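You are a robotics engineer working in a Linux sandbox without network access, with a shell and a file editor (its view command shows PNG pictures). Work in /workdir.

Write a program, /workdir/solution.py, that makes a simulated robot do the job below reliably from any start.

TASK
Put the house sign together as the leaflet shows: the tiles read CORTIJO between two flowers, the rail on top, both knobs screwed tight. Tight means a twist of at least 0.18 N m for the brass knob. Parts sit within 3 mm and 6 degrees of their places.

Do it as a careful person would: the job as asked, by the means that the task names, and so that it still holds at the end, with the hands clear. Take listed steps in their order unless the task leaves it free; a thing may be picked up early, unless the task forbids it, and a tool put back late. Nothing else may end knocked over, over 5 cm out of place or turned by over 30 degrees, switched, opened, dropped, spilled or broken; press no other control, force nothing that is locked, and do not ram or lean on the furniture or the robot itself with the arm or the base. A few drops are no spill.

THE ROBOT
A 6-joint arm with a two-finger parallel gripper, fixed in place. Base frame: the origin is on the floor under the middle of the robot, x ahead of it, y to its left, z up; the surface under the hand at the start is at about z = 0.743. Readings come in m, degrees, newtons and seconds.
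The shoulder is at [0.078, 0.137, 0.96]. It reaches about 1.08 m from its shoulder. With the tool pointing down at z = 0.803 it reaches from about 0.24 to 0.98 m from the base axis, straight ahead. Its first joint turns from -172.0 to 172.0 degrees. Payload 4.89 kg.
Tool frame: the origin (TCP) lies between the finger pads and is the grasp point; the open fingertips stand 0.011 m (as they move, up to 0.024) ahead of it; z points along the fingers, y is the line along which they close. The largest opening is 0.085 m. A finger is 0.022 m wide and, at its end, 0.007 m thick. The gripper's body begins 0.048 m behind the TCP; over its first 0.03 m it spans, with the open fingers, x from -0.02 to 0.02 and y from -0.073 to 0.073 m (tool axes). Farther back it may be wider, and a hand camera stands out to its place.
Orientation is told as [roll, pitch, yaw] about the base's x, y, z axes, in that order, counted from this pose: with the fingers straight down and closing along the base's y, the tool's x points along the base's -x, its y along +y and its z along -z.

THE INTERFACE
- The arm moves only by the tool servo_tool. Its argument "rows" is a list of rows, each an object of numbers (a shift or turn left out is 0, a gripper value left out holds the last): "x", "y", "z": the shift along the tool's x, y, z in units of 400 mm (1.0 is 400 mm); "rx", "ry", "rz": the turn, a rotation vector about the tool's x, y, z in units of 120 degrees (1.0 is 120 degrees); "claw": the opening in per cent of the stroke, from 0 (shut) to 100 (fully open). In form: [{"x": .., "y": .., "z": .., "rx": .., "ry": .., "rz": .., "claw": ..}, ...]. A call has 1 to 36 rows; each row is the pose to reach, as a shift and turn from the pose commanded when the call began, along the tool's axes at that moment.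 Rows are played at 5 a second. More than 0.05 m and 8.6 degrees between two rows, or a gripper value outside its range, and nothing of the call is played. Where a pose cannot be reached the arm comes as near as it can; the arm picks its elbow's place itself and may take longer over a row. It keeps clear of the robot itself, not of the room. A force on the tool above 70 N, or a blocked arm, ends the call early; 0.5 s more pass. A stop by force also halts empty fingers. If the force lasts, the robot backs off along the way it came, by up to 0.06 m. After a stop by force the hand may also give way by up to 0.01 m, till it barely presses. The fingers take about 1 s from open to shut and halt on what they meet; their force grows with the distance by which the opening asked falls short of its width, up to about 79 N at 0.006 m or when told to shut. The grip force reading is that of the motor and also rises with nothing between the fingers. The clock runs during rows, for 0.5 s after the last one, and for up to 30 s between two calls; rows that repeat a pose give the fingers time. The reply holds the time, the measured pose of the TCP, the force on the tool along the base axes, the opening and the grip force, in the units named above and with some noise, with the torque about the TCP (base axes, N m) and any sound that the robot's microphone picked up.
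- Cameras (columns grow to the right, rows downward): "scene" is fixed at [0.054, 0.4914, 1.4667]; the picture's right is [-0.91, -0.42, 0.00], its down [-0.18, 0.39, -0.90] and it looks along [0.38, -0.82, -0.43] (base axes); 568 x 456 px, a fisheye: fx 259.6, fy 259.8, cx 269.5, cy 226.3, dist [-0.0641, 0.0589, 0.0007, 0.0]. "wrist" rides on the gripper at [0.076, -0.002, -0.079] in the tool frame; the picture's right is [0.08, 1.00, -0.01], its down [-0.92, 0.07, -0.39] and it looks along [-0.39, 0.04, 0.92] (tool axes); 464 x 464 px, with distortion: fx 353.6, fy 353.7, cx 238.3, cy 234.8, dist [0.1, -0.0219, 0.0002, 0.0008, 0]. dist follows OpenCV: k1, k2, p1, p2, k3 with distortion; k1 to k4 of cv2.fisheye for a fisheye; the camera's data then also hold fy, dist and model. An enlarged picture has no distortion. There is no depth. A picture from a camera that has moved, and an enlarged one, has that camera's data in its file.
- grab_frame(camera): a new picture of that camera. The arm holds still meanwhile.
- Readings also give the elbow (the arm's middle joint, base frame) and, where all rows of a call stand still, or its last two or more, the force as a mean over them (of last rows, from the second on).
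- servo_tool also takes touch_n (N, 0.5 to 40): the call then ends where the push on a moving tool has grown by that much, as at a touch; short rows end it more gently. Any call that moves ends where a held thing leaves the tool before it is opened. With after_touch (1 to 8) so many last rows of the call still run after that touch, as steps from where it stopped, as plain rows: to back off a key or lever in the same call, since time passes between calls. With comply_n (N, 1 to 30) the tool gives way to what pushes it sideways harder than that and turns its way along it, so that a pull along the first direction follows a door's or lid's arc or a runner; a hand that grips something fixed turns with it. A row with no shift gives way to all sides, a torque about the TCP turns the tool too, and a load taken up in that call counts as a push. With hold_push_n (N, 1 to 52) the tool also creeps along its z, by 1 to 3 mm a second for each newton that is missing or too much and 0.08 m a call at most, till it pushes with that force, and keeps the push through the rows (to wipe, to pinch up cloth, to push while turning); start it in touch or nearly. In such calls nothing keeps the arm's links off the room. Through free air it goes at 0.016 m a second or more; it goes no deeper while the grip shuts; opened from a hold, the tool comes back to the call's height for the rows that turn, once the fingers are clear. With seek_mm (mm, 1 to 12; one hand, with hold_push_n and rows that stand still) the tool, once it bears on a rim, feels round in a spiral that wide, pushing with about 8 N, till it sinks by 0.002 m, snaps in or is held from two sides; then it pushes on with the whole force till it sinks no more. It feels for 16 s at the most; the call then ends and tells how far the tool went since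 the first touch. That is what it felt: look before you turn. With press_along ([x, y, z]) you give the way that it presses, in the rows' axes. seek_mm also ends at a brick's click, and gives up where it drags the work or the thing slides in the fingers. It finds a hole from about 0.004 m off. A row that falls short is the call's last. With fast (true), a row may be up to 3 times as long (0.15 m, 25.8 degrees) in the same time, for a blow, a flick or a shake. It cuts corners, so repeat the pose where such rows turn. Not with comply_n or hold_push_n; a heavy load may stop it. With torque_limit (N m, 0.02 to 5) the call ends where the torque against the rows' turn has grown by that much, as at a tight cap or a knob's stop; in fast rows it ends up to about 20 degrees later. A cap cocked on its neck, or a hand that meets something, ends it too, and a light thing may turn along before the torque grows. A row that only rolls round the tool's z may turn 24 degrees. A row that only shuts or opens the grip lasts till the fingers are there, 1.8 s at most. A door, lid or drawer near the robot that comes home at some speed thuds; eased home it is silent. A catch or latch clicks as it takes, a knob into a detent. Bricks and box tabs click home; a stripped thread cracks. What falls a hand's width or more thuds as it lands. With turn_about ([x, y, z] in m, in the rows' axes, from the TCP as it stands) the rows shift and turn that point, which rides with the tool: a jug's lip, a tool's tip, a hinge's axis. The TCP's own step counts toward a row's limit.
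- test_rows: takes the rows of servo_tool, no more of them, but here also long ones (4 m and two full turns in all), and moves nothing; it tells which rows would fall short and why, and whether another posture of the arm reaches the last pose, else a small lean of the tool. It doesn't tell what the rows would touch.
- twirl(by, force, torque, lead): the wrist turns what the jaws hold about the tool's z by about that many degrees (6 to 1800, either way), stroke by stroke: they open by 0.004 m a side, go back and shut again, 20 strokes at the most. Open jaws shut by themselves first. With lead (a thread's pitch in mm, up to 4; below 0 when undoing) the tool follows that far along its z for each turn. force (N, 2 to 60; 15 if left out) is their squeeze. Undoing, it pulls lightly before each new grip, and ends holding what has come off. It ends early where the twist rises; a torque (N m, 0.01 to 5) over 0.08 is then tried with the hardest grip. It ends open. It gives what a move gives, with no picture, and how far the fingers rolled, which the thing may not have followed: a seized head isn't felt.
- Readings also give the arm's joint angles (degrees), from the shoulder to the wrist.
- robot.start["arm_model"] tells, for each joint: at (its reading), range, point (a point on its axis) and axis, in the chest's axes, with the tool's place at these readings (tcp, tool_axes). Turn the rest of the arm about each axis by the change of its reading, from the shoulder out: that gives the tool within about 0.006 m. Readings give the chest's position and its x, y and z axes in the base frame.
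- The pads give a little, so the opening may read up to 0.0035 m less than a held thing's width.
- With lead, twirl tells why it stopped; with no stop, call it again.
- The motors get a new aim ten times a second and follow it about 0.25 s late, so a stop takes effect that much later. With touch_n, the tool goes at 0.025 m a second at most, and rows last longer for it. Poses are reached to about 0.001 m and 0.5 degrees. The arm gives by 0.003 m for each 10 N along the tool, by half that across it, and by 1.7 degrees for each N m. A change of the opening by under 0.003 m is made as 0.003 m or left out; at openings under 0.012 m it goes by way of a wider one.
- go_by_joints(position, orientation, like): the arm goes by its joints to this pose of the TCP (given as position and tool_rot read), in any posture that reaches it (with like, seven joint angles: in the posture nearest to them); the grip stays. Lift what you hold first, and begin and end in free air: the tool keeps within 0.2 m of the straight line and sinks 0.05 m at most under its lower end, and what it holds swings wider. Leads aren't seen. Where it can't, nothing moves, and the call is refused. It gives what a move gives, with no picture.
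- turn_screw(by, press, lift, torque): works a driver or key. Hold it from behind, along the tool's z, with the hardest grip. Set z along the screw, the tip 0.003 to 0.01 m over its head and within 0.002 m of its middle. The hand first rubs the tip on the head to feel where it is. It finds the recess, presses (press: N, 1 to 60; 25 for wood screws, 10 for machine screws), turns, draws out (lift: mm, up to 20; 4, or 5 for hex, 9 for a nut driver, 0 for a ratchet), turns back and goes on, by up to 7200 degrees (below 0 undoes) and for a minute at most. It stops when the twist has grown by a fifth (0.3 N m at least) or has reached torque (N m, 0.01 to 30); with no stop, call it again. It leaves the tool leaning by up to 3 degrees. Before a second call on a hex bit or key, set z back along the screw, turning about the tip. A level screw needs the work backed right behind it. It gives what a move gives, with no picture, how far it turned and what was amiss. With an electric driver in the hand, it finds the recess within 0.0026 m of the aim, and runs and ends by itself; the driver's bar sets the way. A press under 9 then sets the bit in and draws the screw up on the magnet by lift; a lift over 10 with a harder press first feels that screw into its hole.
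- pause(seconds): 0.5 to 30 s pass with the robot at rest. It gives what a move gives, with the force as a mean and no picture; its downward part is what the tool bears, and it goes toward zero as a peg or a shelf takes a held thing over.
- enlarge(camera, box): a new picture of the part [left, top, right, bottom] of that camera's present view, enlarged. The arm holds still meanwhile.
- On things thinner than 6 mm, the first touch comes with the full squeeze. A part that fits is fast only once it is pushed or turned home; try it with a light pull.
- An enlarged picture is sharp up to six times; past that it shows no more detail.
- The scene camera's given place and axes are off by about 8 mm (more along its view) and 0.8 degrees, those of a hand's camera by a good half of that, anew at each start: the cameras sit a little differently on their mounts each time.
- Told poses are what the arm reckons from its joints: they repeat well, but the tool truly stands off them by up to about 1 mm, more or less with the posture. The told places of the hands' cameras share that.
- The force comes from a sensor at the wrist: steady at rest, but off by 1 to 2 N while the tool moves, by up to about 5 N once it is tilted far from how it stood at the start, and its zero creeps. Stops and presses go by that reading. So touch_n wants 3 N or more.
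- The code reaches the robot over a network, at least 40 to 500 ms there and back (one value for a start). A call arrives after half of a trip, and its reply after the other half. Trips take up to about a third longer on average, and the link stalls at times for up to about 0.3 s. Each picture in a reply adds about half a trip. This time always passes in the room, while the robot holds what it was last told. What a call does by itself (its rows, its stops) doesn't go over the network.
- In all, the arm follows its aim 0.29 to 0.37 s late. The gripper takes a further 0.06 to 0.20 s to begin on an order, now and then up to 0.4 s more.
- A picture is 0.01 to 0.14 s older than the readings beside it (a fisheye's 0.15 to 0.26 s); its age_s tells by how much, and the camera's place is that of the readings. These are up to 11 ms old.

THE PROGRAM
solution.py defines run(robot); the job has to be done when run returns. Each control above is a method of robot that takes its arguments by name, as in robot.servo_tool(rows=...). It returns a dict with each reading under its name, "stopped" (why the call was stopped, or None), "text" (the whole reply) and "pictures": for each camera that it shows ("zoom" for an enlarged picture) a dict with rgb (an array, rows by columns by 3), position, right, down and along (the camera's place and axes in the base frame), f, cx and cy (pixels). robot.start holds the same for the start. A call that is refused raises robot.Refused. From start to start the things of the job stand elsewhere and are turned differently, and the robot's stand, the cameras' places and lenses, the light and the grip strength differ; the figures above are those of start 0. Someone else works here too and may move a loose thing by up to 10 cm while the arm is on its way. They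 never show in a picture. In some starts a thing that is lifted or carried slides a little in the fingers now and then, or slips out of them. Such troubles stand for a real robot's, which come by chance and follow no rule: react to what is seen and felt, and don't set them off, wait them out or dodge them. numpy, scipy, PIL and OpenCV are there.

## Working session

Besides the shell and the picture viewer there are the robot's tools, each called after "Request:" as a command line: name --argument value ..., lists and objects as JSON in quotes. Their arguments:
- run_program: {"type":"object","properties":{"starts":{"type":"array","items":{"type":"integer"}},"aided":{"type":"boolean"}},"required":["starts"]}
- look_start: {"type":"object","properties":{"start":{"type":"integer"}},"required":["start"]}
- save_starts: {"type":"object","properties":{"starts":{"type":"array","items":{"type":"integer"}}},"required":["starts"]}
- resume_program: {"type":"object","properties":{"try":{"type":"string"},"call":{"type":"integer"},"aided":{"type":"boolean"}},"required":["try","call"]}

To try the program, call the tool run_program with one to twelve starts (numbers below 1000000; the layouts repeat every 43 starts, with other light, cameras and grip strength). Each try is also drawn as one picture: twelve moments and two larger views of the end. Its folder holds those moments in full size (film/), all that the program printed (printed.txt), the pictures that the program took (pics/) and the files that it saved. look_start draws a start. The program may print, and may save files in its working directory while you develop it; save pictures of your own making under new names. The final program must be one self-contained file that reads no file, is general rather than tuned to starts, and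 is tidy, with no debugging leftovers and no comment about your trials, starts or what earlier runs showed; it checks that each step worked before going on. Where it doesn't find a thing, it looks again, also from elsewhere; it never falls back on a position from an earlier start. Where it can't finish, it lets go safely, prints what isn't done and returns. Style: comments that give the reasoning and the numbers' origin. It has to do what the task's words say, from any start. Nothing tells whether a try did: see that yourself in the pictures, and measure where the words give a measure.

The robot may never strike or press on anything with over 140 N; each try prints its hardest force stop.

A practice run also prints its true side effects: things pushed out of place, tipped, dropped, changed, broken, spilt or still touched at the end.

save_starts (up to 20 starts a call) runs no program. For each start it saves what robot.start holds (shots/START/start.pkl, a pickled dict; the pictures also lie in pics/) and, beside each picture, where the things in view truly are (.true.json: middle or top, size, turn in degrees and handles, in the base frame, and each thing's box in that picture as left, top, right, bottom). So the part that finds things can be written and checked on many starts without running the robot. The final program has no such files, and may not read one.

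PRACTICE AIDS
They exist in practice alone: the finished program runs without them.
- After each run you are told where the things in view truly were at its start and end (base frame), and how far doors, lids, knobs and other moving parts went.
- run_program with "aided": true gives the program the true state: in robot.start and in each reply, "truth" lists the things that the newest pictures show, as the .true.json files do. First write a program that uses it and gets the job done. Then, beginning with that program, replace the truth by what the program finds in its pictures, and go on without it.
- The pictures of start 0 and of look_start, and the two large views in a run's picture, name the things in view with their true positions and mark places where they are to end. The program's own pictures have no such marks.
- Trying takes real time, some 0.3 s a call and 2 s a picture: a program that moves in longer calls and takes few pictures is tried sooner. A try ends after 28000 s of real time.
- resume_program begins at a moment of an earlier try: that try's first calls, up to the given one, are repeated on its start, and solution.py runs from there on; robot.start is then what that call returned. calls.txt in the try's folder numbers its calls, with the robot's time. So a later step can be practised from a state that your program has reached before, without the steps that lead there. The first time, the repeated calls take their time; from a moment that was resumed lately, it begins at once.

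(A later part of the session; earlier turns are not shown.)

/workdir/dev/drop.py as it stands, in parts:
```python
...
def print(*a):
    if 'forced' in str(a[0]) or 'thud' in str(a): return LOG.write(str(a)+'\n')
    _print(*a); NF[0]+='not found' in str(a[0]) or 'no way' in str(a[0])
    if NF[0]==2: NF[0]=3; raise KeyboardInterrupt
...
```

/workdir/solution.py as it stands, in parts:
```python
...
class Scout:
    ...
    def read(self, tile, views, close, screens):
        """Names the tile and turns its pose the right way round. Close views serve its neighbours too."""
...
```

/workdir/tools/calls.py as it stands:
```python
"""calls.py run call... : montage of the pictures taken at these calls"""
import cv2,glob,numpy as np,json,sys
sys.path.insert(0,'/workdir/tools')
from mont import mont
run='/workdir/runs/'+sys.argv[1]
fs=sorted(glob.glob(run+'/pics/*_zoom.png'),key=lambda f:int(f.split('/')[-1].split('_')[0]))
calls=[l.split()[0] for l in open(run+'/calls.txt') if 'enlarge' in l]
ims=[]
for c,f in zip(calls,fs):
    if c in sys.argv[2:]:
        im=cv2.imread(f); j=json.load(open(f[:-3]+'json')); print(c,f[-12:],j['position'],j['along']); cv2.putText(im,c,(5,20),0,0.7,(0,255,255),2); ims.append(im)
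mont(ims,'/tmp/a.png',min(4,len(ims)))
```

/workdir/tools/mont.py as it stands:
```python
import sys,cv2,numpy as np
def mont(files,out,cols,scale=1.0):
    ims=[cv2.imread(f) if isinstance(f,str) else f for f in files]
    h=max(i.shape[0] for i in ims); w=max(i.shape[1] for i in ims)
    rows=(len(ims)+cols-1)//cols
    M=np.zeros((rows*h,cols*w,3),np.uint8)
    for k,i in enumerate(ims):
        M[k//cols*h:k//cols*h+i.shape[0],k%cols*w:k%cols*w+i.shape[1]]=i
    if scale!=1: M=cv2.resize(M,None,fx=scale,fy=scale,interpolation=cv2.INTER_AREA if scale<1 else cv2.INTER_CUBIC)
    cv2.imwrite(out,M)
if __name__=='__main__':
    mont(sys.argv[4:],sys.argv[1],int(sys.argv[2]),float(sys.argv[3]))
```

View /workdir/runs/060_start583457/film.png

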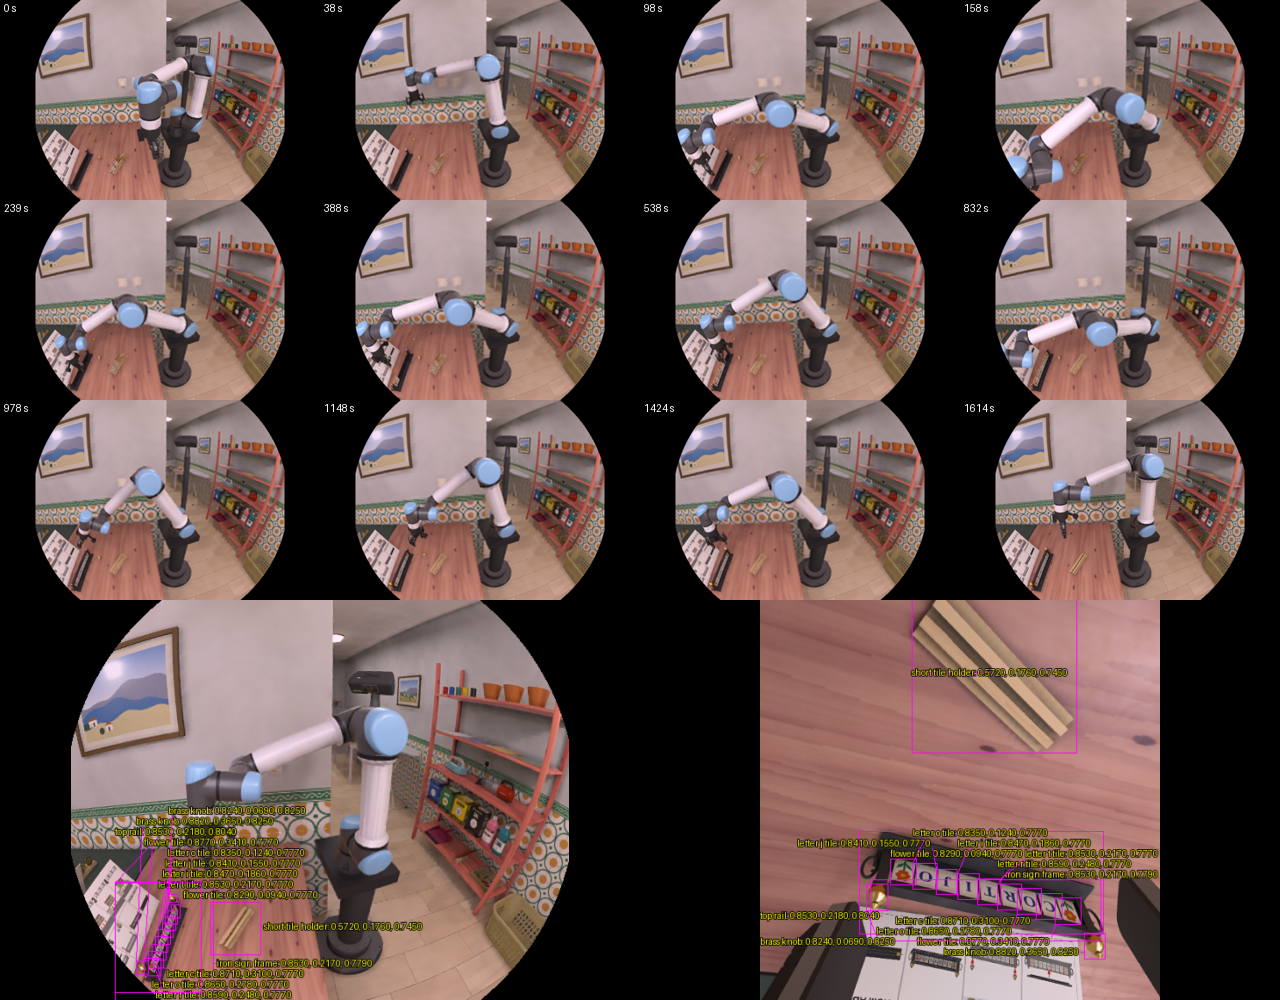

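Request:
run_program --starts '[302148,938296,879975,711917,568262,720350,883156,371350,571759,712365,583860,169667]'

```text
start 302148: the program ran to its end; ended at 1197 s after 548 calls; force stops 0; side effects: none; picture: runs/061_start302148/film.png
truly, at the start (base frame, m): iron sign frame middle [0.826, 0.173, 0.773], turned -85.0 degrees; flower tile middle [0.531, 0.37, 0.765], turned -143.0 degrees; letter c tile middle [0.465, 0.32, 0.765], turned 37.0 degrees; letter o tile middle [0.529, -0.076, 0.765], turned 88.0 degrees; letter r tile middle [0.498, 0.345, 0.765], turned -143.0 degrees; letter t tile middle [0.541, 0.02, 0.765], turned 95.0 degrees; letter i tile middle [0.545, -0.021, 0.765], turned 95.0 degrees; letter j tile middle [0.564, 0.395, 0.765], turned -143.0 degrees; letter o tile middle [0.597, 0.42, 0.765], turned -143.0 degrees; flower tile middle [0.538, 0.062, 0.765], turned 95.0 degrees; top rail middle [0.848, 0.488, 0.737], turned -76.0 degrees; brass knob middle [0.731, 0.058, 0.743], turned -100.0 degrees; brass knob middle [0.771, -0.132, 0.743], turned -63.0 degrees; long tile holder middle [0.531, 0.37, 0.738], turned -143.0 degrees
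truly, at the end (base frame, m): iron sign frame middle [0.826, 0.173, 0.773], turned -85.0 degrees; flower tile middle [0.816, 0.299, 0.77], turned -85.0 degrees; letter c tile middle [0.818, 0.268, 0.77], turned -85.0 degrees; letter o tile middle [0.833, 0.078, 0.77], turned -85.0 degrees; letter r tile middle [0.823, 0.205, 0.77], turned -86.0 degrees; letter t tile middle [0.825, 0.173, 0.77], turned -85.0 degrees; letter i tile middle [0.828, 0.141, 0.77], turned -85.0 degrees; letter j tile middle [0.831, 0.11, 0.77], turned -85.0 degrees; letter o tile middle [0.821, 0.236, 0.77], turned -85.0 degrees; flower tile middle [0.836, 0.047, 0.77], turned -85.0 degrees; top rail middle [0.826, 0.174, 0.798], turned -85.0 degrees; brass knob middle [0.813, 0.324, 0.819], turned -18.0 degrees; brass knob middle [0.838, 0.022, 0.819], turned -34.0 degrees; short tile holder middle [0.543, 0.0, 0.739], turned -85.0 degrees; long tile holder middle [0.531, 0.37, 0.738], turned -143.0 degrees
The knobs are tightened to 0.32 and 0.28 N m.
The sign is put together.

start 938296: the program ran to its end; ended at 1088 s after 515 calls; force stops 0; side effects: none; picture: runs/061_start938296/film.png
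truly, at the start (base frame, m): iron sign frame middle [0.717, 0.245, 0.778], turned -13.0 degrees; flower tile middle [0.782, 0.572, 0.77], turned -96.0 degrees; letter c tile middle [0.616, 0.044, 0.77], turned -109.0 degrees; letter o tile middle [0.775, 0.489, 0.77], turned 86.0 degrees; letter r tile middle [0.779, 0.531, 0.77], turned -92.0 degrees; letter t tile middle [0.669, 0.114, 0.77], turned 64.0 degrees; letter i tile middle [0.772, 0.448, 0.77], turned 88.0 degrees; letter j tile middle [0.686, 0.153, 0.77], turned 67.0 degrees; letter o tile middle [0.769, 0.406, 0.77], turned 86.0 degrees; flower tile middle [0.652, 0.074, 0.77], turned 64.0 degrees; top rail middle [0.93, 0.578, 0.742], turned -97.0 degrees; brass knob middle [0.94, 0.097, 0.751], turned -93.0 degrees; brass knob middle [0.797, 0.101, 0.748], turned 161.0 degrees; short tile holder middle [0.66, 0.094, 0.743], turned -113.0 degrees
truly, at the end (base frame, m): iron sign frame middle [0.717, 0.245, 0.778], turned -13.0 degrees; flower tile middle [0.84, 0.217, 0.775], turned -13.0 degrees; letter c tile middle [0.624, 0.266, 0.775], turned -13.0 degrees; letter o tile middle [0.809, 0.224, 0.775], turned -13.0 degrees; letter r tile middle [0.686, 0.252, 0.775], turned -13.0 degrees; letter t tile middle [0.717, 0.245, 0.775], turned -13.0 degrees; letter i tile middle [0.748, 0.238, 0.775], turned -13.0 degrees; letter j tile middle [0.779, 0.231, 0.775], turned -13.0 degrees; letter o tile middle [0.656, 0.259, 0.775], turned -13.0 degrees; flower tile middle [0.593, 0.273, 0.775], turned -13.0 degrees; top rail middle [0.716, 0.245, 0.803], turned -13.0 degrees; brass knob middle [0.569, 0.278, 0.825], turned 15.0 degrees; brass knob middle [0.865, 0.212, 0.825], turned 86.0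 degrees; short tile holder middle [0.66, 0.094, 0.743], turned -113.0 degrees
truly, parts that move: pantry light switch turns from -10 (shut) to 10 (open) degrees: 10 at the start, 10 to 10 on the way, 10 at the end
The knobs are tightened to 0.30 and 0.35 N m.
The sign is put together.

start 879975: the program ran to its end; ended at 1548 s after 691 calls; force stops 0; side effects: none; picture: runs/061_start879975/film.png
truly, at the start (base frame, m): iron sign frame middle [0.673, 0.291, 0.784], turned -165.0 degrees; flower tile middle [0.699, 0.473, 0.775], turned 88.0 degrees; letter c tile middle [0.562, 0.072, 0.775], turned 83.0 degrees; letter o tile middle [0.703, 0.608, 0.775], turned 88.0 degrees; letter r tile middle [0.595, 0.138, 0.775], turned -100.0 degrees; letter t tile middle [0.7, 0.518, 0.775], turned 88.0 degrees; letter i tile middle [0.574, 0.016, 0.775], turned 80.0 degrees; letter j tile middle [0.702, 0.563, 0.775], turned 88.0 degrees; letter o tile middle [0.705, 0.653, 0.775], turned 88.0 degrees; flower tile middle [0.588, 0.097, 0.775], turned -100.0 degrees; top rail middle [0.814, 0.583, 0.745], turned 111.0 degrees; brass knob middle [0.679, 0.138, 0.755], turned -92.0 degrees; brass knob middle [0.719, 0.012, 0.751], turned -28.0 degrees
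truly, at the end (base frame, m): iron sign frame middle [0.675, 0.292, 0.784], turned -165.0 degrees; flower tile middle [0.807, 0.327, 0.781], turned -165.0 degrees; letter c tile middle [0.774, 0.318, 0.781], turned -165.0 degrees; letter o tile middle [0.741, 0.31, 0.781], turned -165.0 degrees; letter r tile middle [0.708, 0.301, 0.781], turned -166.0 degrees; letter t tile middle [0.675, 0.292, 0.781], turned -165.0 degrees; letter i tile middle [0.641, 0.284, 0.781], turned -165.0 degrees; letter j tile middle [0.608, 0.275, 0.781], turned -165.0 degrees; letter o tile middle [0.575, 0.266, 0.781], turned -165.0 degrees; flower tile middle [0.542, 0.257, 0.781], turned -165.0 degrees; top rail middle [0.675, 0.292, 0.811], turned -165.0 degrees; brass knob middle [0.834, 0.334, 0.834], turned 31.0 degrees; brass knob middle [0.515, 0.251, 0.834], turned -59.0 degrees; short tile holder middle [0.585, 0.077, 0.746], turned -100.0 degrees
truly, parts that move: kitchen light switch turns from -10 (shut) to 10 (open) degrees: 10 at the start, 10 to 10 on the way, 10 at the end
Trouble with tile 2 (C): the C doesn't go down into its place.
Trouble with starting the left knob: a move ended early: stopped in row 4: the held thing left the tool; the commanded pose is now the measured one.
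Trouble with starting the left knob: a move ended early: stopped in row 4: the held thing left the tool; the commanded pose is now the measured one.
The knobs are tightened to 0.39 and 0.33 N m.
The sign is put together.

start 711917: the program ran to its end; ended at 1119 s after 496 calls; force stops 0; side effects: none; picture: runs/061_start711917/film.png
truly, at the start (base frame, m): iron sign frame middle [0.886, 0.198, 0.777], turned 105.0 degrees; flower tile middle [0.631, 0.104, 0.769], turned 110.0 degrees; letter c tile middle [0.592, 0.369, 0.769], turned 69.0 degrees; letter o tile middle [0.61, 0.146, 0.769], turned 117.0 degrees; letter r tile middle [0.661, 0.47, 0.769], turned -116.0 degrees; letter t tile middle [0.672, 0.018, 0.769], turned 117.0 degrees; letter i tile middle [0.678, 0.507, 0.769], turned -116.0 degrees; letter j tile middle [0.652, 0.061, 0.769], turned 116.0 degrees; letter o tile middle [0.627, 0.396, 0.769], turned 65.0 degrees; flower tile middle [0.644, 0.433, 0.769], turned 65.0 degrees; top rail middle [0.837, 0.575, 0.742], turned -105.0 degrees; brass knob middle [0.788, 0.079, 0.747], turned 72.0 degrees; brass knob middle [0.906, -0.012, 0.751], turned -48.0 degrees; kitchen light switch middle [0.593, -0.336, 1.177], turned to 10.0 degrees (shut -10.0, open 10.0); pantry light switch middle [0.464, -0.35, 1.177], turned to 10.0 degrees (shut -10.0, open 10.0); short tile holder middle [0.641, 0.082, 0.744], turned -64.0 degrees
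truly, at the end (base frame, m): iron sign frame middle [0.886, 0.198, 0.777], turned 105.0 degrees; flower tile middle [0.919, 0.078, 0.775], turned 105.0 degrees; letter c tile middle [0.911, 0.108, 0.775], turned 105.0 degrees; letter o tile middle [0.902, 0.138, 0.775], turned 105.0 degrees; letter r tile middle [0.894, 0.168, 0.775], turned 105.0 degrees; letter t tile middle [0.886, 0.198, 0.775], turned 105.0 degrees; letter i tile middle [0.878, 0.228, 0.775], turned 105.0 degrees; letter j tile middle [0.87, 0.257, 0.775], turned 105.0 degrees; letter o tile middle [0.862, 0.288, 0.775], turned 105.0 degrees; flower tile middle [0.853, 0.318, 0.775], turned 105.0 degrees; top rail middle [0.886, 0.199, 0.802], turned -75.0 degrees; brass knob middle [0.847, 0.342, 0.823], turned 165.0 degrees; brass knob middle [0.925, 0.054, 0.823], turned 100.0 degrees; short tile holder middle [0.641, 0.082, 0.744], turned -64.0 degrees; long tile holder middle [0.644, 0.433, 0.743], turned -115.0 degrees
truly, parts that move: kitchen light switch turns from -10 (shut) to 10 (open) degrees: 10 at the start, 10 to 10 on the way, 10 at the end; pantry light switch turns from -10 (shut) to 10 (open) degrees: 10 at the start, 10 to 10 on the way, 10 at the end
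The knobs are tightened to 0.32 and 0.31 N m.
The sign is put together.

start 568262: the program ran to its end; ended at 1187 s after 532 calls; force stops 0; side effects: none; picture: runs/061_start568262/film.png
truly, at the start (base frame, m): iron sign frame middle [0.911, -0.107, 0.786], turned 68.0 degrees; flower tile middle [0.494, -0.415, 0.777], turned -138.0 degrees; letter c tile middle [0.535, -0.404, 0.777], turned -138.0 degrees; letter o tile middle [0.678, 0.007, 0.777], turned 79.0 degrees; letter r tile middle [0.567, -0.377, 0.777], turned -139.0 degrees; letter t tile middle [0.67, -0.037, 0.777], turned 79.0 degrees; letter i tile middle [0.598, -0.35, 0.777], turned -139.0 degrees; letter j tile middle [0.627, -0.152, 0.777], turned 78.0 degrees; letter o tile middle [0.662, -0.08, 0.777], turned 79.0 degrees; flower tile middle [0.654, -0.123, 0.777], turned 78.0 degrees; top rail middle [0.823, 0.027, 0.748], turned -96.0 degrees; long tile holder middle [0.662, -0.08, 0.749], turned -101.0 degrees; short tile holder middle [0.551, -0.391, 0.749], turned -139.0 degrees
truly, at the end (base frame, m): iron sign frame middle [0.906, -0.103, 0.786], turned 71.0 degrees; flower tile middle [0.949, 0.024, 0.783], turned 71.0 degrees; letter c tile middle [0.874, -0.199, 0.783], turned 71.0 degrees; letter o tile middle [0.939, -0.008, 0.783], turned 71.0 degrees; letter r tile middle [0.896, -0.135, 0.783], turned 71.0 degrees; letter t tile middle [0.907, -0.103, 0.783], turned 71.0 degrees; letter i tile middle [0.917, -0.071, 0.783], turned 71.0 degrees; letter j tile middle [0.928, -0.04, 0.783], turned 71.0 degrees; letter o tile middle [0.885, -0.167, 0.783], turned 71.0 degrees; flower tile middle [0.863, -0.231, 0.783], turned 71.0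 degrees; top rail middle [0.906, -0.103, 0.813], turned -109.0 degrees; brass knob middle [0.855, -0.256, 0.836], turned -127.0 degrees; brass knob middle [0.958, 0.05, 0.836], turned -103.0 degrees; long tile holder middle [0.662, -0.08, 0.749], turned -101.0 degrees; short tile holder middle [0.551, -0.391, 0.749], turned -139.0 degrees
The knobs are tightened to 0.34 and 0.37 N m.
The sign is put together.

start 720350: the program ran to its end; ended at 1075 s after 501 calls; force stops 0; side effects: none; picture: runs/061_start720350/film.png
truly, at the start (base frame, m): iron sign frame middle [0.799, 0.447, 0.797], turned -80.0 degrees; flower tile middle [0.513, 0.599, 0.788], turned -98.0 degrees; letter c tile middle [0.484, 0.411, 0.788], turned 81.0 degrees; letter o tile middle [0.624, 0.262, 0.787], turned -116.0 degrees; letter r tile middle [0.605, 0.221, 0.787], turned 65.0 degrees; letter t tile middle [0.643, 0.303, 0.787], turned 64.0 degrees; letter i tile middle [0.586, 0.18, 0.787], turned 65.0 degrees; letter j tile middle [0.506, 0.552, 0.788], turned 82.0 degrees; letter o tile middle [0.491, 0.458, 0.788], turned -99.0 degrees; flower tile middle [0.498, 0.505, 0.788], turned -99.0 degrees; top rail middle [0.678, 0.625, 0.756], turned -81.0 degrees; brass knob middle [0.835, 0.15, 0.767], turned -93.0 degrees; brass knob middle [0.757, 0.063, 0.767], turned -86.0 degrees; short tile holder middle [0.615, 0.241, 0.757], turned -115.0 degrees
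truly, at the end (base frame, m): iron sign frame middle [0.784, 0.397, 0.797], turned -78.0 degrees; flower tile middle [0.754, 0.539, 0.794], turned -78.0 degrees; letter c tile middle [0.761, 0.504, 0.794], turned -78.0 degrees; letter o tile middle [0.769, 0.468, 0.794], turned -78.0 degrees; letter r tile middle [0.776, 0.432, 0.794], turned -78.0 degrees; letter t tile middle [0.784, 0.397, 0.794], turned -78.0 degrees; letter i tile middle [0.791, 0.361, 0.794], turned -78.0 degrees; letter j tile middle [0.799, 0.326, 0.794], turned -78.0 degrees; letter o tile middle [0.806, 0.291, 0.794], turned -78.0 degrees; flower tile middle [0.813, 0.256, 0.794], turned -78.0 degrees; top rail middle [0.783, 0.397, 0.826], turned -78.0 degrees; brass knob middle [0.748, 0.567, 0.851], turned 161.0 degrees; brass knob middle [0.819, 0.227, 0.851], turned 99.0 degrees; short tile holder middle [0.615, 0.241, 0.757], turned -115.0 degrees; long tile holder middle [0.498, 0.505, 0.758], turned -99.0 degrees
The knobs are tightened to 0.38 and 0.31 N m.
The sign is put together.

start 883156: the program ran to its end; ended at 1051 s after 487 calls; force stops 0; side effects: none; picture: runs/061_start883156/film.png
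truly, at the start (base frame, m): iron sign frame middle [0.826, 0.346, 0.785], turned -81.0 degrees; flower tile middle [0.549, 0.549, 0.776], turned 71.0 degrees; letter c tile middle [0.58, 0.093, 0.775], turned -70.0 degrees; letter o tile middle [0.545, 0.131, 0.775], turned 107.0 degrees; letter r tile middle [0.516, 0.461, 0.776], turned 69.0 degrees; letter t tile middle [0.581, 0.638, 0.776], turned 70.0 degrees; letter i tile middle [0.532, 0.505, 0.776], turned -111.0 degrees; letter j tile middle [0.551, 0.174, 0.775], turned 110.0 degrees; letter o tile middle [0.539, 0.588, 0.776], turned -106.0 degrees; flower tile middle [0.595, 0.053, 0.775], turned 110.0 degrees; top rail middle [0.706, 0.578, 0.744], turned -83.0 degrees; brass knob middle [0.723, 0.193, 0.755], turned -93.0 degrees; brass knob middle [0.8, 0.086, 0.755], turned -41.0 degrees; short tile holder middle [0.573, 0.113, 0.745], turned -70.0 degrees; long tile holder middle [0.549, 0.549, 0.746], turned -110.0 degrees
truly, at the end (base frame, m): iron sign frame middle [0.826, 0.346, 0.785], turned -81.0 degrees; flower tile middle [0.804, 0.487, 0.782], turned -81.0 degrees; letter c tile middle [0.809, 0.452, 0.782], turned -81.0 degrees; letter o tile middle [0.843, 0.239, 0.782], turned -81.0 degrees; letter r tile middle [0.821, 0.381, 0.782], turned -81.0 degrees; letter t tile middle [0.826, 0.345, 0.782], turned -81.0 degrees; letter i tile middle [0.832, 0.31, 0.782], turned -81.0 degrees; letter j tile middle [0.838, 0.274, 0.782], turned -81.0 degrees; letter o tile middle [0.815, 0.416, 0.782], turned -81.0 degrees; flower tile middle [0.849, 0.203, 0.782], turned -81.0 degrees; top rail middle [0.826, 0.346, 0.813], turned -81.0 degrees; brass knob middle [0.799, 0.516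, 0.838], turned 107.0 degrees; brass knob middle [0.854, 0.175, 0.838], turned 178.0 degrees; short tile holder middle [0.573, 0.114, 0.745], turned -70.0 degrees; long tile holder middle [0.549, 0.549, 0.746], turned -110.0 degrees
truly, parts that move: kitchen light switch turns from -10 (shut) to 10 (open) degrees: 10 at the start, 10 to 10 on the way, 10 at the end
The knobs are tightened to 0.33 and 0.32 N m.
The sign is put together.

start 371350: the program ran to its end; ended at 1073 s after 512 calls; force stops 0; side effects: none; picture: runs/061_start371350/film.png
truly, at the start (base frame, m): iron sign frame middle [0.839, 0.32, 0.79], turned -98.0 degrees; flower tile middle [0.627, -0.031, 0.78], turned 111.0 degrees; letter c tile middle [0.625, 0.343, 0.781], turned 64.0 degrees; letter o tile middle [0.585, 0.259, 0.781], turned -116.0 degrees; letter r tile middle [0.647, 0.389, 0.781], turned 64.0 degrees; letter t tile middle [0.565, 0.218, 0.781], turned -116.0 degrees; letter i tile middle [0.66, -0.115, 0.78], turned 111.0 degrees; letter j tile middle [0.611, 0.011, 0.78], turned 111.0 degrees; letter o tile middle [0.605, 0.301, 0.781], turned 64.0 degrees; top rail middle [0.73, 0.442, 0.75], turned -89.0 degrees; brass knob middle [0.781, -0.025, 0.76], turned -90.0 degrees; brass knob middle [0.884, -0.032, 0.756], turned -139.0 degrees
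truly, at the end (base frame, m): iron sign frame middle [0.829, 0.306, 0.79], turned -87.0 degrees; flower tile middle [0.821, 0.447, 0.787], turned -87.0 degrees; letter c tile middle [0.823, 0.412, 0.787], turned -87.0 degrees; letter o tile middle [0.835, 0.201, 0.787], turned -87.0 degrees; letter r tile middle [0.827, 0.342, 0.787], turned -87.0 degrees; letter t tile middle [0.83, 0.306, 0.787], turned -87.0 degrees; letter i tile middle [0.832, 0.271, 0.787], turned -86.0 degrees; letter j tile middle [0.834, 0.236, 0.787], turned -86.0 degrees; letter o tile middle [0.825, 0.377, 0.787], turned -87.0 degrees; flower tile middle [0.838, 0.165, 0.787], turned -87.0 degrees; top rail middle [0.83, 0.306, 0.818], turned -87.0 degrees; brass knob middle [0.819, 0.475, 0.842], turned 56.0 degrees; brass knob middle [0.84, 0.138, 0.842], turned -145.0 degrees; long tile holder middle [0.605, 0.301, 0.751], turned -116.0 degrees; short tile holder middle [0.636, -0.052, 0.751], turned -69.0 degrees
truly, parts that move: kitchen light switch turns from -10 (shut) to 10 (open) degrees: 10 at the start, 10 to 10 on the way, 10 at the end
The knobs are tightened to 0.30 and 0.31 N m.
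The sign is put together.

start 571759: the program ran to its end; ended at 1457 s after 642 calls; force stops 0; side effects: none; picture: runs/061_start571759/film.png
truly, at the start (base frame, m): iron sign frame middle [0.741, 0.309, 0.789], turned 166.0 degrees; flower tile middle [0.734, 0.152, 0.78], turned 90.0 degrees; letter c tile middle [0.705, 0.537, 0.78], turned 67.0 degrees; letter o tile middle [0.688, 0.496, 0.78], turned -113.0 degrees; letter r tile middle [0.71, 0.201, 0.78], turned -91.0 degrees; letter t tile middle [0.734, 0.06, 0.78], turned -88.0 degrees; letter i tile middle [0.671, 0.456, 0.78], turned 65.0 degrees; letter j tile middle [0.74, 0.618, 0.78], turned 64.0 degrees; letter o tile middle [0.734, 0.106, 0.78], turned 92.0 degrees; flower tile middle [0.723, 0.577, 0.78], turned -113.0 degrees; top rail middle [0.851, 0.527, 0.75], turned -93.0 degrees; brass knob middle [0.828, 0.075, 0.756], turned -13.0 degrees; brass knob middle [0.936, -0.078, 0.756], turned 20.0 degrees
truly, at the end (base frame, m): iron sign frame middle [0.741, 0.308, 0.789], turned 166.0 degrees; flower tile middle [0.872, 0.276, 0.786], turned 167.0 degrees; letter c tile middle [0.838, 0.284, 0.786], turned 167.0 degrees; letter o tile middle [0.642, 0.332, 0.786], turned 166.0 degrees; letter r tile middle [0.774, 0.3, 0.786], turned 167.0 degrees; letter t tile middle [0.74, 0.309, 0.786], turned 166.0 degrees; letter i tile middle [0.708, 0.316, 0.786], turned 166.0 degrees; letter j tile middle [0.675, 0.324, 0.786], turned 166.0 degrees; letter o tile middle [0.806, 0.292, 0.786], turned 167.0 degrees; flower tile middle [0.61, 0.339, 0.786], turned 166.0 degrees; top rail middle [0.74, 0.308, 0.815], turned -13.0 degrees; brass knob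 middle [0.898, 0.27, 0.838], turned -108.0 degrees; brass knob middle [0.584, 0.346, 0.838], turned -78.0 degrees; short tile holder middle [0.734, 0.129, 0.752], turned -90.0 degrees
Trouble with starting the left knob: the fingers shut to 0.0 mm at the knob.
Trouble with starting the right knob: a move ended early: stopped in row 5: the held thing left the tool; the commanded pose is now the measured one.
The knobs are tightened to 0.35 and 0.35 N m.
The sign is put together.

start 712365: the program ran to its end; ended at 1312 s after 573 calls; force stops 0; side effects: none; picture: runs/061_start712365/film.png
truly, at the start (base frame, m): iron sign frame middle [0.836, 0.363, 0.787], turned -91.0 degrees; flower tile middle [0.607, 0.114, 0.779], turned 98.0 degrees; letter c tile middle [0.594, 0.06, 0.779], turned 89.0 degrees; letter o tile middle [0.612, 0.543, 0.779], turned 75.0 degrees; letter r tile middle [0.618, 0.031, 0.779], turned 98.0 degrees; letter t tile middle [0.602, 0.155, 0.779], turned -82.0 degrees; letter i tile middle [0.602, 0.503, 0.779], turned 73.0 degrees; letter j tile middle [0.592, 0.463, 0.779], turned -107.0 degrees; letter o tile middle [0.581, 0.424, 0.779], turned 75.0 degrees; flower tile middle [0.623, 0.582, 0.779], turned 75.0 degrees; top rail middle [0.726, 0.587, 0.751], turned -114.0 degrees; brass knob middle [0.835, 0.13, 0.757], turned 109.0 degrees; brass knob middle [0.707, 0.16, 0.761], turned -44.0 degrees; kitchen light switch middle [0.481, -0.244, 1.186], turned to 10.0 degrees (shut -10.0, open 10.0); short tile holder middle [0.61, 0.093, 0.753], turned -82.0 degrees
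truly, at the end (base frame, m): iron sign frame middle [0.821, 0.348, 0.787], turned -85.0 degrees; flower tile middle [0.832, 0.224, 0.784], turned -85.0 degrees; letter c tile middle [0.813, 0.441, 0.784], turned -85.0 degrees; letter o tile middle [0.829, 0.255, 0.784], turned -85.0 degrees; letter r tile middle [0.818, 0.379, 0.784], turned -85.0 degrees; letter t tile middle [0.821, 0.348, 0.784], turned -85.0 degrees; letter i tile middle [0.824, 0.317, 0.784], turned -85.0 degrees; letter j tile middle [0.827, 0.286, 0.784], turned -85.0 degrees; letter o tile middle [0.816, 0.411, 0.784], turned -85.0 degrees; flower tile middle [0.81, 0.473, 0.784], turned -85.0 degrees; top rail middle [0.821, 0.349, 0.812], turned -85.0 degrees; brass knob middle [0.834, 0.199, 0.833], turned 180.0 degrees; brass knob middle [0.808, 0.498, 0.833], turned 89.0 degrees; short tile holder middle [0.61, 0.093, 0.753], turned -82.0 degrees; long tile holder middle [0.602, 0.503, 0.753], turned -105.0 degrees
truly, parts that move: kitchen light switch turns from -10 (shut) to 10 (open) degrees: 10 at the start, 10 to 10 on the way, 10 at the end
The knobs are tightened to 0.30 and 0.32 N m.
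The sign is put together.

start 583860: the program ran to its end; ended at 1069 s after 485 calls; force stops 0; side effects: none; picture: runs/061_start583860/film.png
truly, at the start (base frame, m): iron sign frame middle [0.475, 0.682, 0.782], turned 128.0 degrees; flower tile middle [0.584, 0.296, 0.772], turned 122.0 degrees; letter c tile middle [0.205, 0.67, 0.772], turned 134.0 degrees; letter o tile middle [0.305, 0.559, 0.772], turned -48.0 degrees; letter r tile middle [0.336, 0.525, 0.772], turned 135.0 degrees; letter t tile middle [0.215, 0.625, 0.772], turned -48.0 degrees; letter i tile middle [0.626, 0.258, 0.772], turned 116.0 degrees; letter j tile middle [0.549, 0.371, 0.772], turned 116.0 degrees; letter o tile middle [0.588, 0.337, 0.772], turned 117.0 degrees; flower tile middle [0.274, 0.593, 0.772], turned -48.0 degrees; top rail middle [0.322, 0.67, 0.742], turned -32.0 degrees; brass knob middle [0.749, 0.401, 0.752], turned -37.0 degrees; brass knob middle [0.776, 0.346, 0.752], turned -22.0 degrees; long tile holder middle [0.274, 0.593, 0.743], turned -48.0 degrees
truly, at the end (base frame, m): iron sign frame middle [0.474, 0.682, 0.782], turned 128.0 degrees; flower tile middle [0.56, 0.571, 0.779], turned 127.0 degrees; letter c tile middle [0.538, 0.6, 0.779], turned 127.0 degrees; letter o tile middle [0.517, 0.626, 0.779], turned 128.0 degrees; letter r tile middle [0.496, 0.654, 0.779], turned 128.0 degrees; letter t tile middle [0.474, 0.682, 0.779], turned 127.0 degrees; letter i tile middle [0.453, 0.71, 0.779], turned 127.0 degrees; letter j tile middle [0.432, 0.737, 0.779], turned 128.0 degrees; letter o tile middle [0.411, 0.765, 0.779], turned 127.0 degrees; flower tile middle [0.389, 0.793, 0.779], turned 127.0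 degrees; top rail middle [0.475, 0.682, 0.809], turned -53.0 degrees; brass knob middle [0.577, 0.549, 0.833], turned -118.0 degrees; brass knob middle [0.372, 0.815, 0.833], turned -128.0 degrees; long tile holder middle [0.274, 0.593, 0.743], turned -48.0 degrees; short tile holder middle [0.597, 0.317, 0.743], turned -64.0 degrees
The knobs are tightened to 0.24 and 0.32 N m.
The sign is put together.

start 169667: the program ran to its end; ended at 1154 s after 510 calls; force stops 0; side effects: none; picture: runs/061_start169667/film.png
truly, at the start (base frame, m): iron sign frame middle [0.653, 0.297, 0.796], turned -169.0 degrees; flower tile middle [0.602, 0.134, 0.786], turned 113.0 degrees; letter c tile middle [0.611, 0.537, 0.786], turned 119.0 degrees; letter o tile middle [0.547, 0.66, 0.786], turned 118.0 degrees; letter r tile middle [0.62, 0.092, 0.786], turned -70.0 degrees; letter t tile middle [0.521, 0.71, 0.786], turned 118.0 degrees; letter i tile middle [0.59, 0.578, 0.786], turned -64.0 degrees; letter j tile middle [0.568, 0.619, 0.786], turned -64.0 degrees; letter o tile middle [0.638, 0.049, 0.786], turned 115.0 degrees; flower tile middle [0.584, 0.177, 0.786], turned 110.0 degrees; top rail middle [0.739, 0.657, 0.755], turned -113.0 degrees; brass knob middle [0.658, 0.204, 0.766], turned -104.0 degrees; brass knob middle [0.817, 0.108, 0.762], turned -178.0 degrees; kitchen light switch middle [0.513, -0.25, 1.189], turned to 10.0 degrees (shut -10.0, open 10.0); pantry light switch middle [0.384, -0.265, 1.189], turned to 10.0 degrees (shut -10.0, open 10.0); short tile holder middle [0.611, 0.113, 0.756], turned -67.0 degrees
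truly, at the end (base frame, m): iron sign frame middle [0.653, 0.297, 0.796], turned -170.0 degrees; flower tile middle [0.513, 0.272, 0.793], turned -170.0 degrees; letter c tile middle [0.757, 0.317, 0.793], turned -170.0 degrees; letter o tile middle [0.549, 0.278, 0.793], turned -170.0 degrees; letter r tile middle [0.687, 0.304, 0.793], turned -170.0 degrees; letter t tile middle [0.652, 0.297, 0.793], turned -170.0 degrees; letter i tile middle [0.617, 0.291, 0.793], turned -170.0 degrees; letter j tile middle [0.583, 0.284, 0.793], turned -170.0 degrees; letter o tile middle [0.721, 0.31, 0.793], turned -170.0 degrees; top rail middle [0.653, 0.298, 0.823], turned -170.0 degrees; brass knob middle [0.819, 0.328, 0.847], turned -114.0 degrees; brass knob middle [0.486, 0.267, 0.847], turned -82.0 degrees; short tile holder middle [0.61, 0.113, 0.756], turned -68.0 degrees
truly, parts that move: kitchen light switch turns from -10 (shut) to 10 (open) degrees: 10 at the start, 10 to 10 on the way, 10 at the end; pantry light switch turns from -10 (shut) to 10 (open) degrees: 10 at the start, 10 to 10 on the way, 10 at the end
The knobs are tightened to 0.31 and 0.30 N m.
The sign is put together.
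```

```bash
cd /workdir && python tools/calls.py 061_start169667 $(grep enlarge runs/061_start169667/calls.txt | tail -9 | awk '{print $1}') >/dev/null && python -c "
import cv2;im=cv2.imread('/tmp/a.png');cv2.imwrite('/tmp/a.png',cv2.resize(im,None,fx=.55,fy=.55,interpolation=cv2.INTER_AREA))"
```

```text
(no output)
```

View /tmp/a.png

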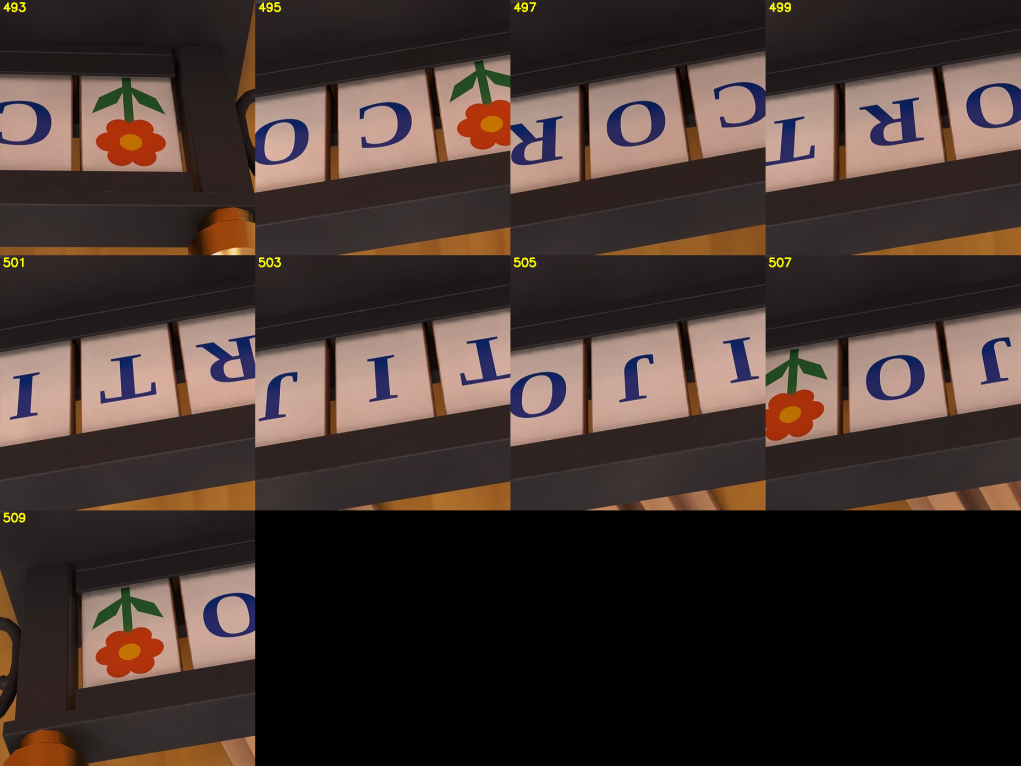

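```bash
cd /workdir && cmp solution.py runs/061_start169667/solution.py && echo same; grep -n -i "open(\|truth\|pickle\|imwrite\|\.save\|print(\|TODO\|debug\|trial\|\bruns\?\b\|start [0-9]" solution.py; python - <<'E'
import ast,re
s=open('/workdir/solution.py').read(); t=ast.parse(s)
names=[n.name for n in ast.walk(t) if isinstance(n,(ast.FunctionDef,ast.ClassDef))]
names+=[x.id for n in t.body if isinstance(n,ast.Assign) for x in ast.walk(n.targets[0]) if isinstance(x,ast.Name)]
print('unused:',[n for n in names if len(re.findall(r'\b'+n+r'\b',s))<2])
E
```

```text
same
302:    """A level raster: columns run along x, rows along y."""
592:        trials = np.random.default_rng(0).uniform(-1, 1, (600, len(free))) * span
593:        trials *= np.linspace(0, 1, len(trials))[:, None] ** 0.3
594:        move = trials[np.argmax(probes.at(trials @ effect.T) @ (1 / probes.tolerance()))]
711:# one scale, which is found from its frame. x runs the way that the sign reads, -y is its front.
772:            # A cone's outline runs where its surface normal is square to the line of sight.
868:    """Thin edges at height z. Few views prove less than many; wood grain runs on evenly and cancels."""
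2137:        print(f"The knobs are tightened to {felt}.")
2159:                print(f"Trouble with {name}: {trouble}.")
2170:            print(f"The hand could not be taken clear: {trouble}.")
2173:def run(robot):
2179:    print("Not done: " + ", ".join(name for name, _ in steps) + "." if steps else "The sign is put together.")
unused: ['__mul__']
```

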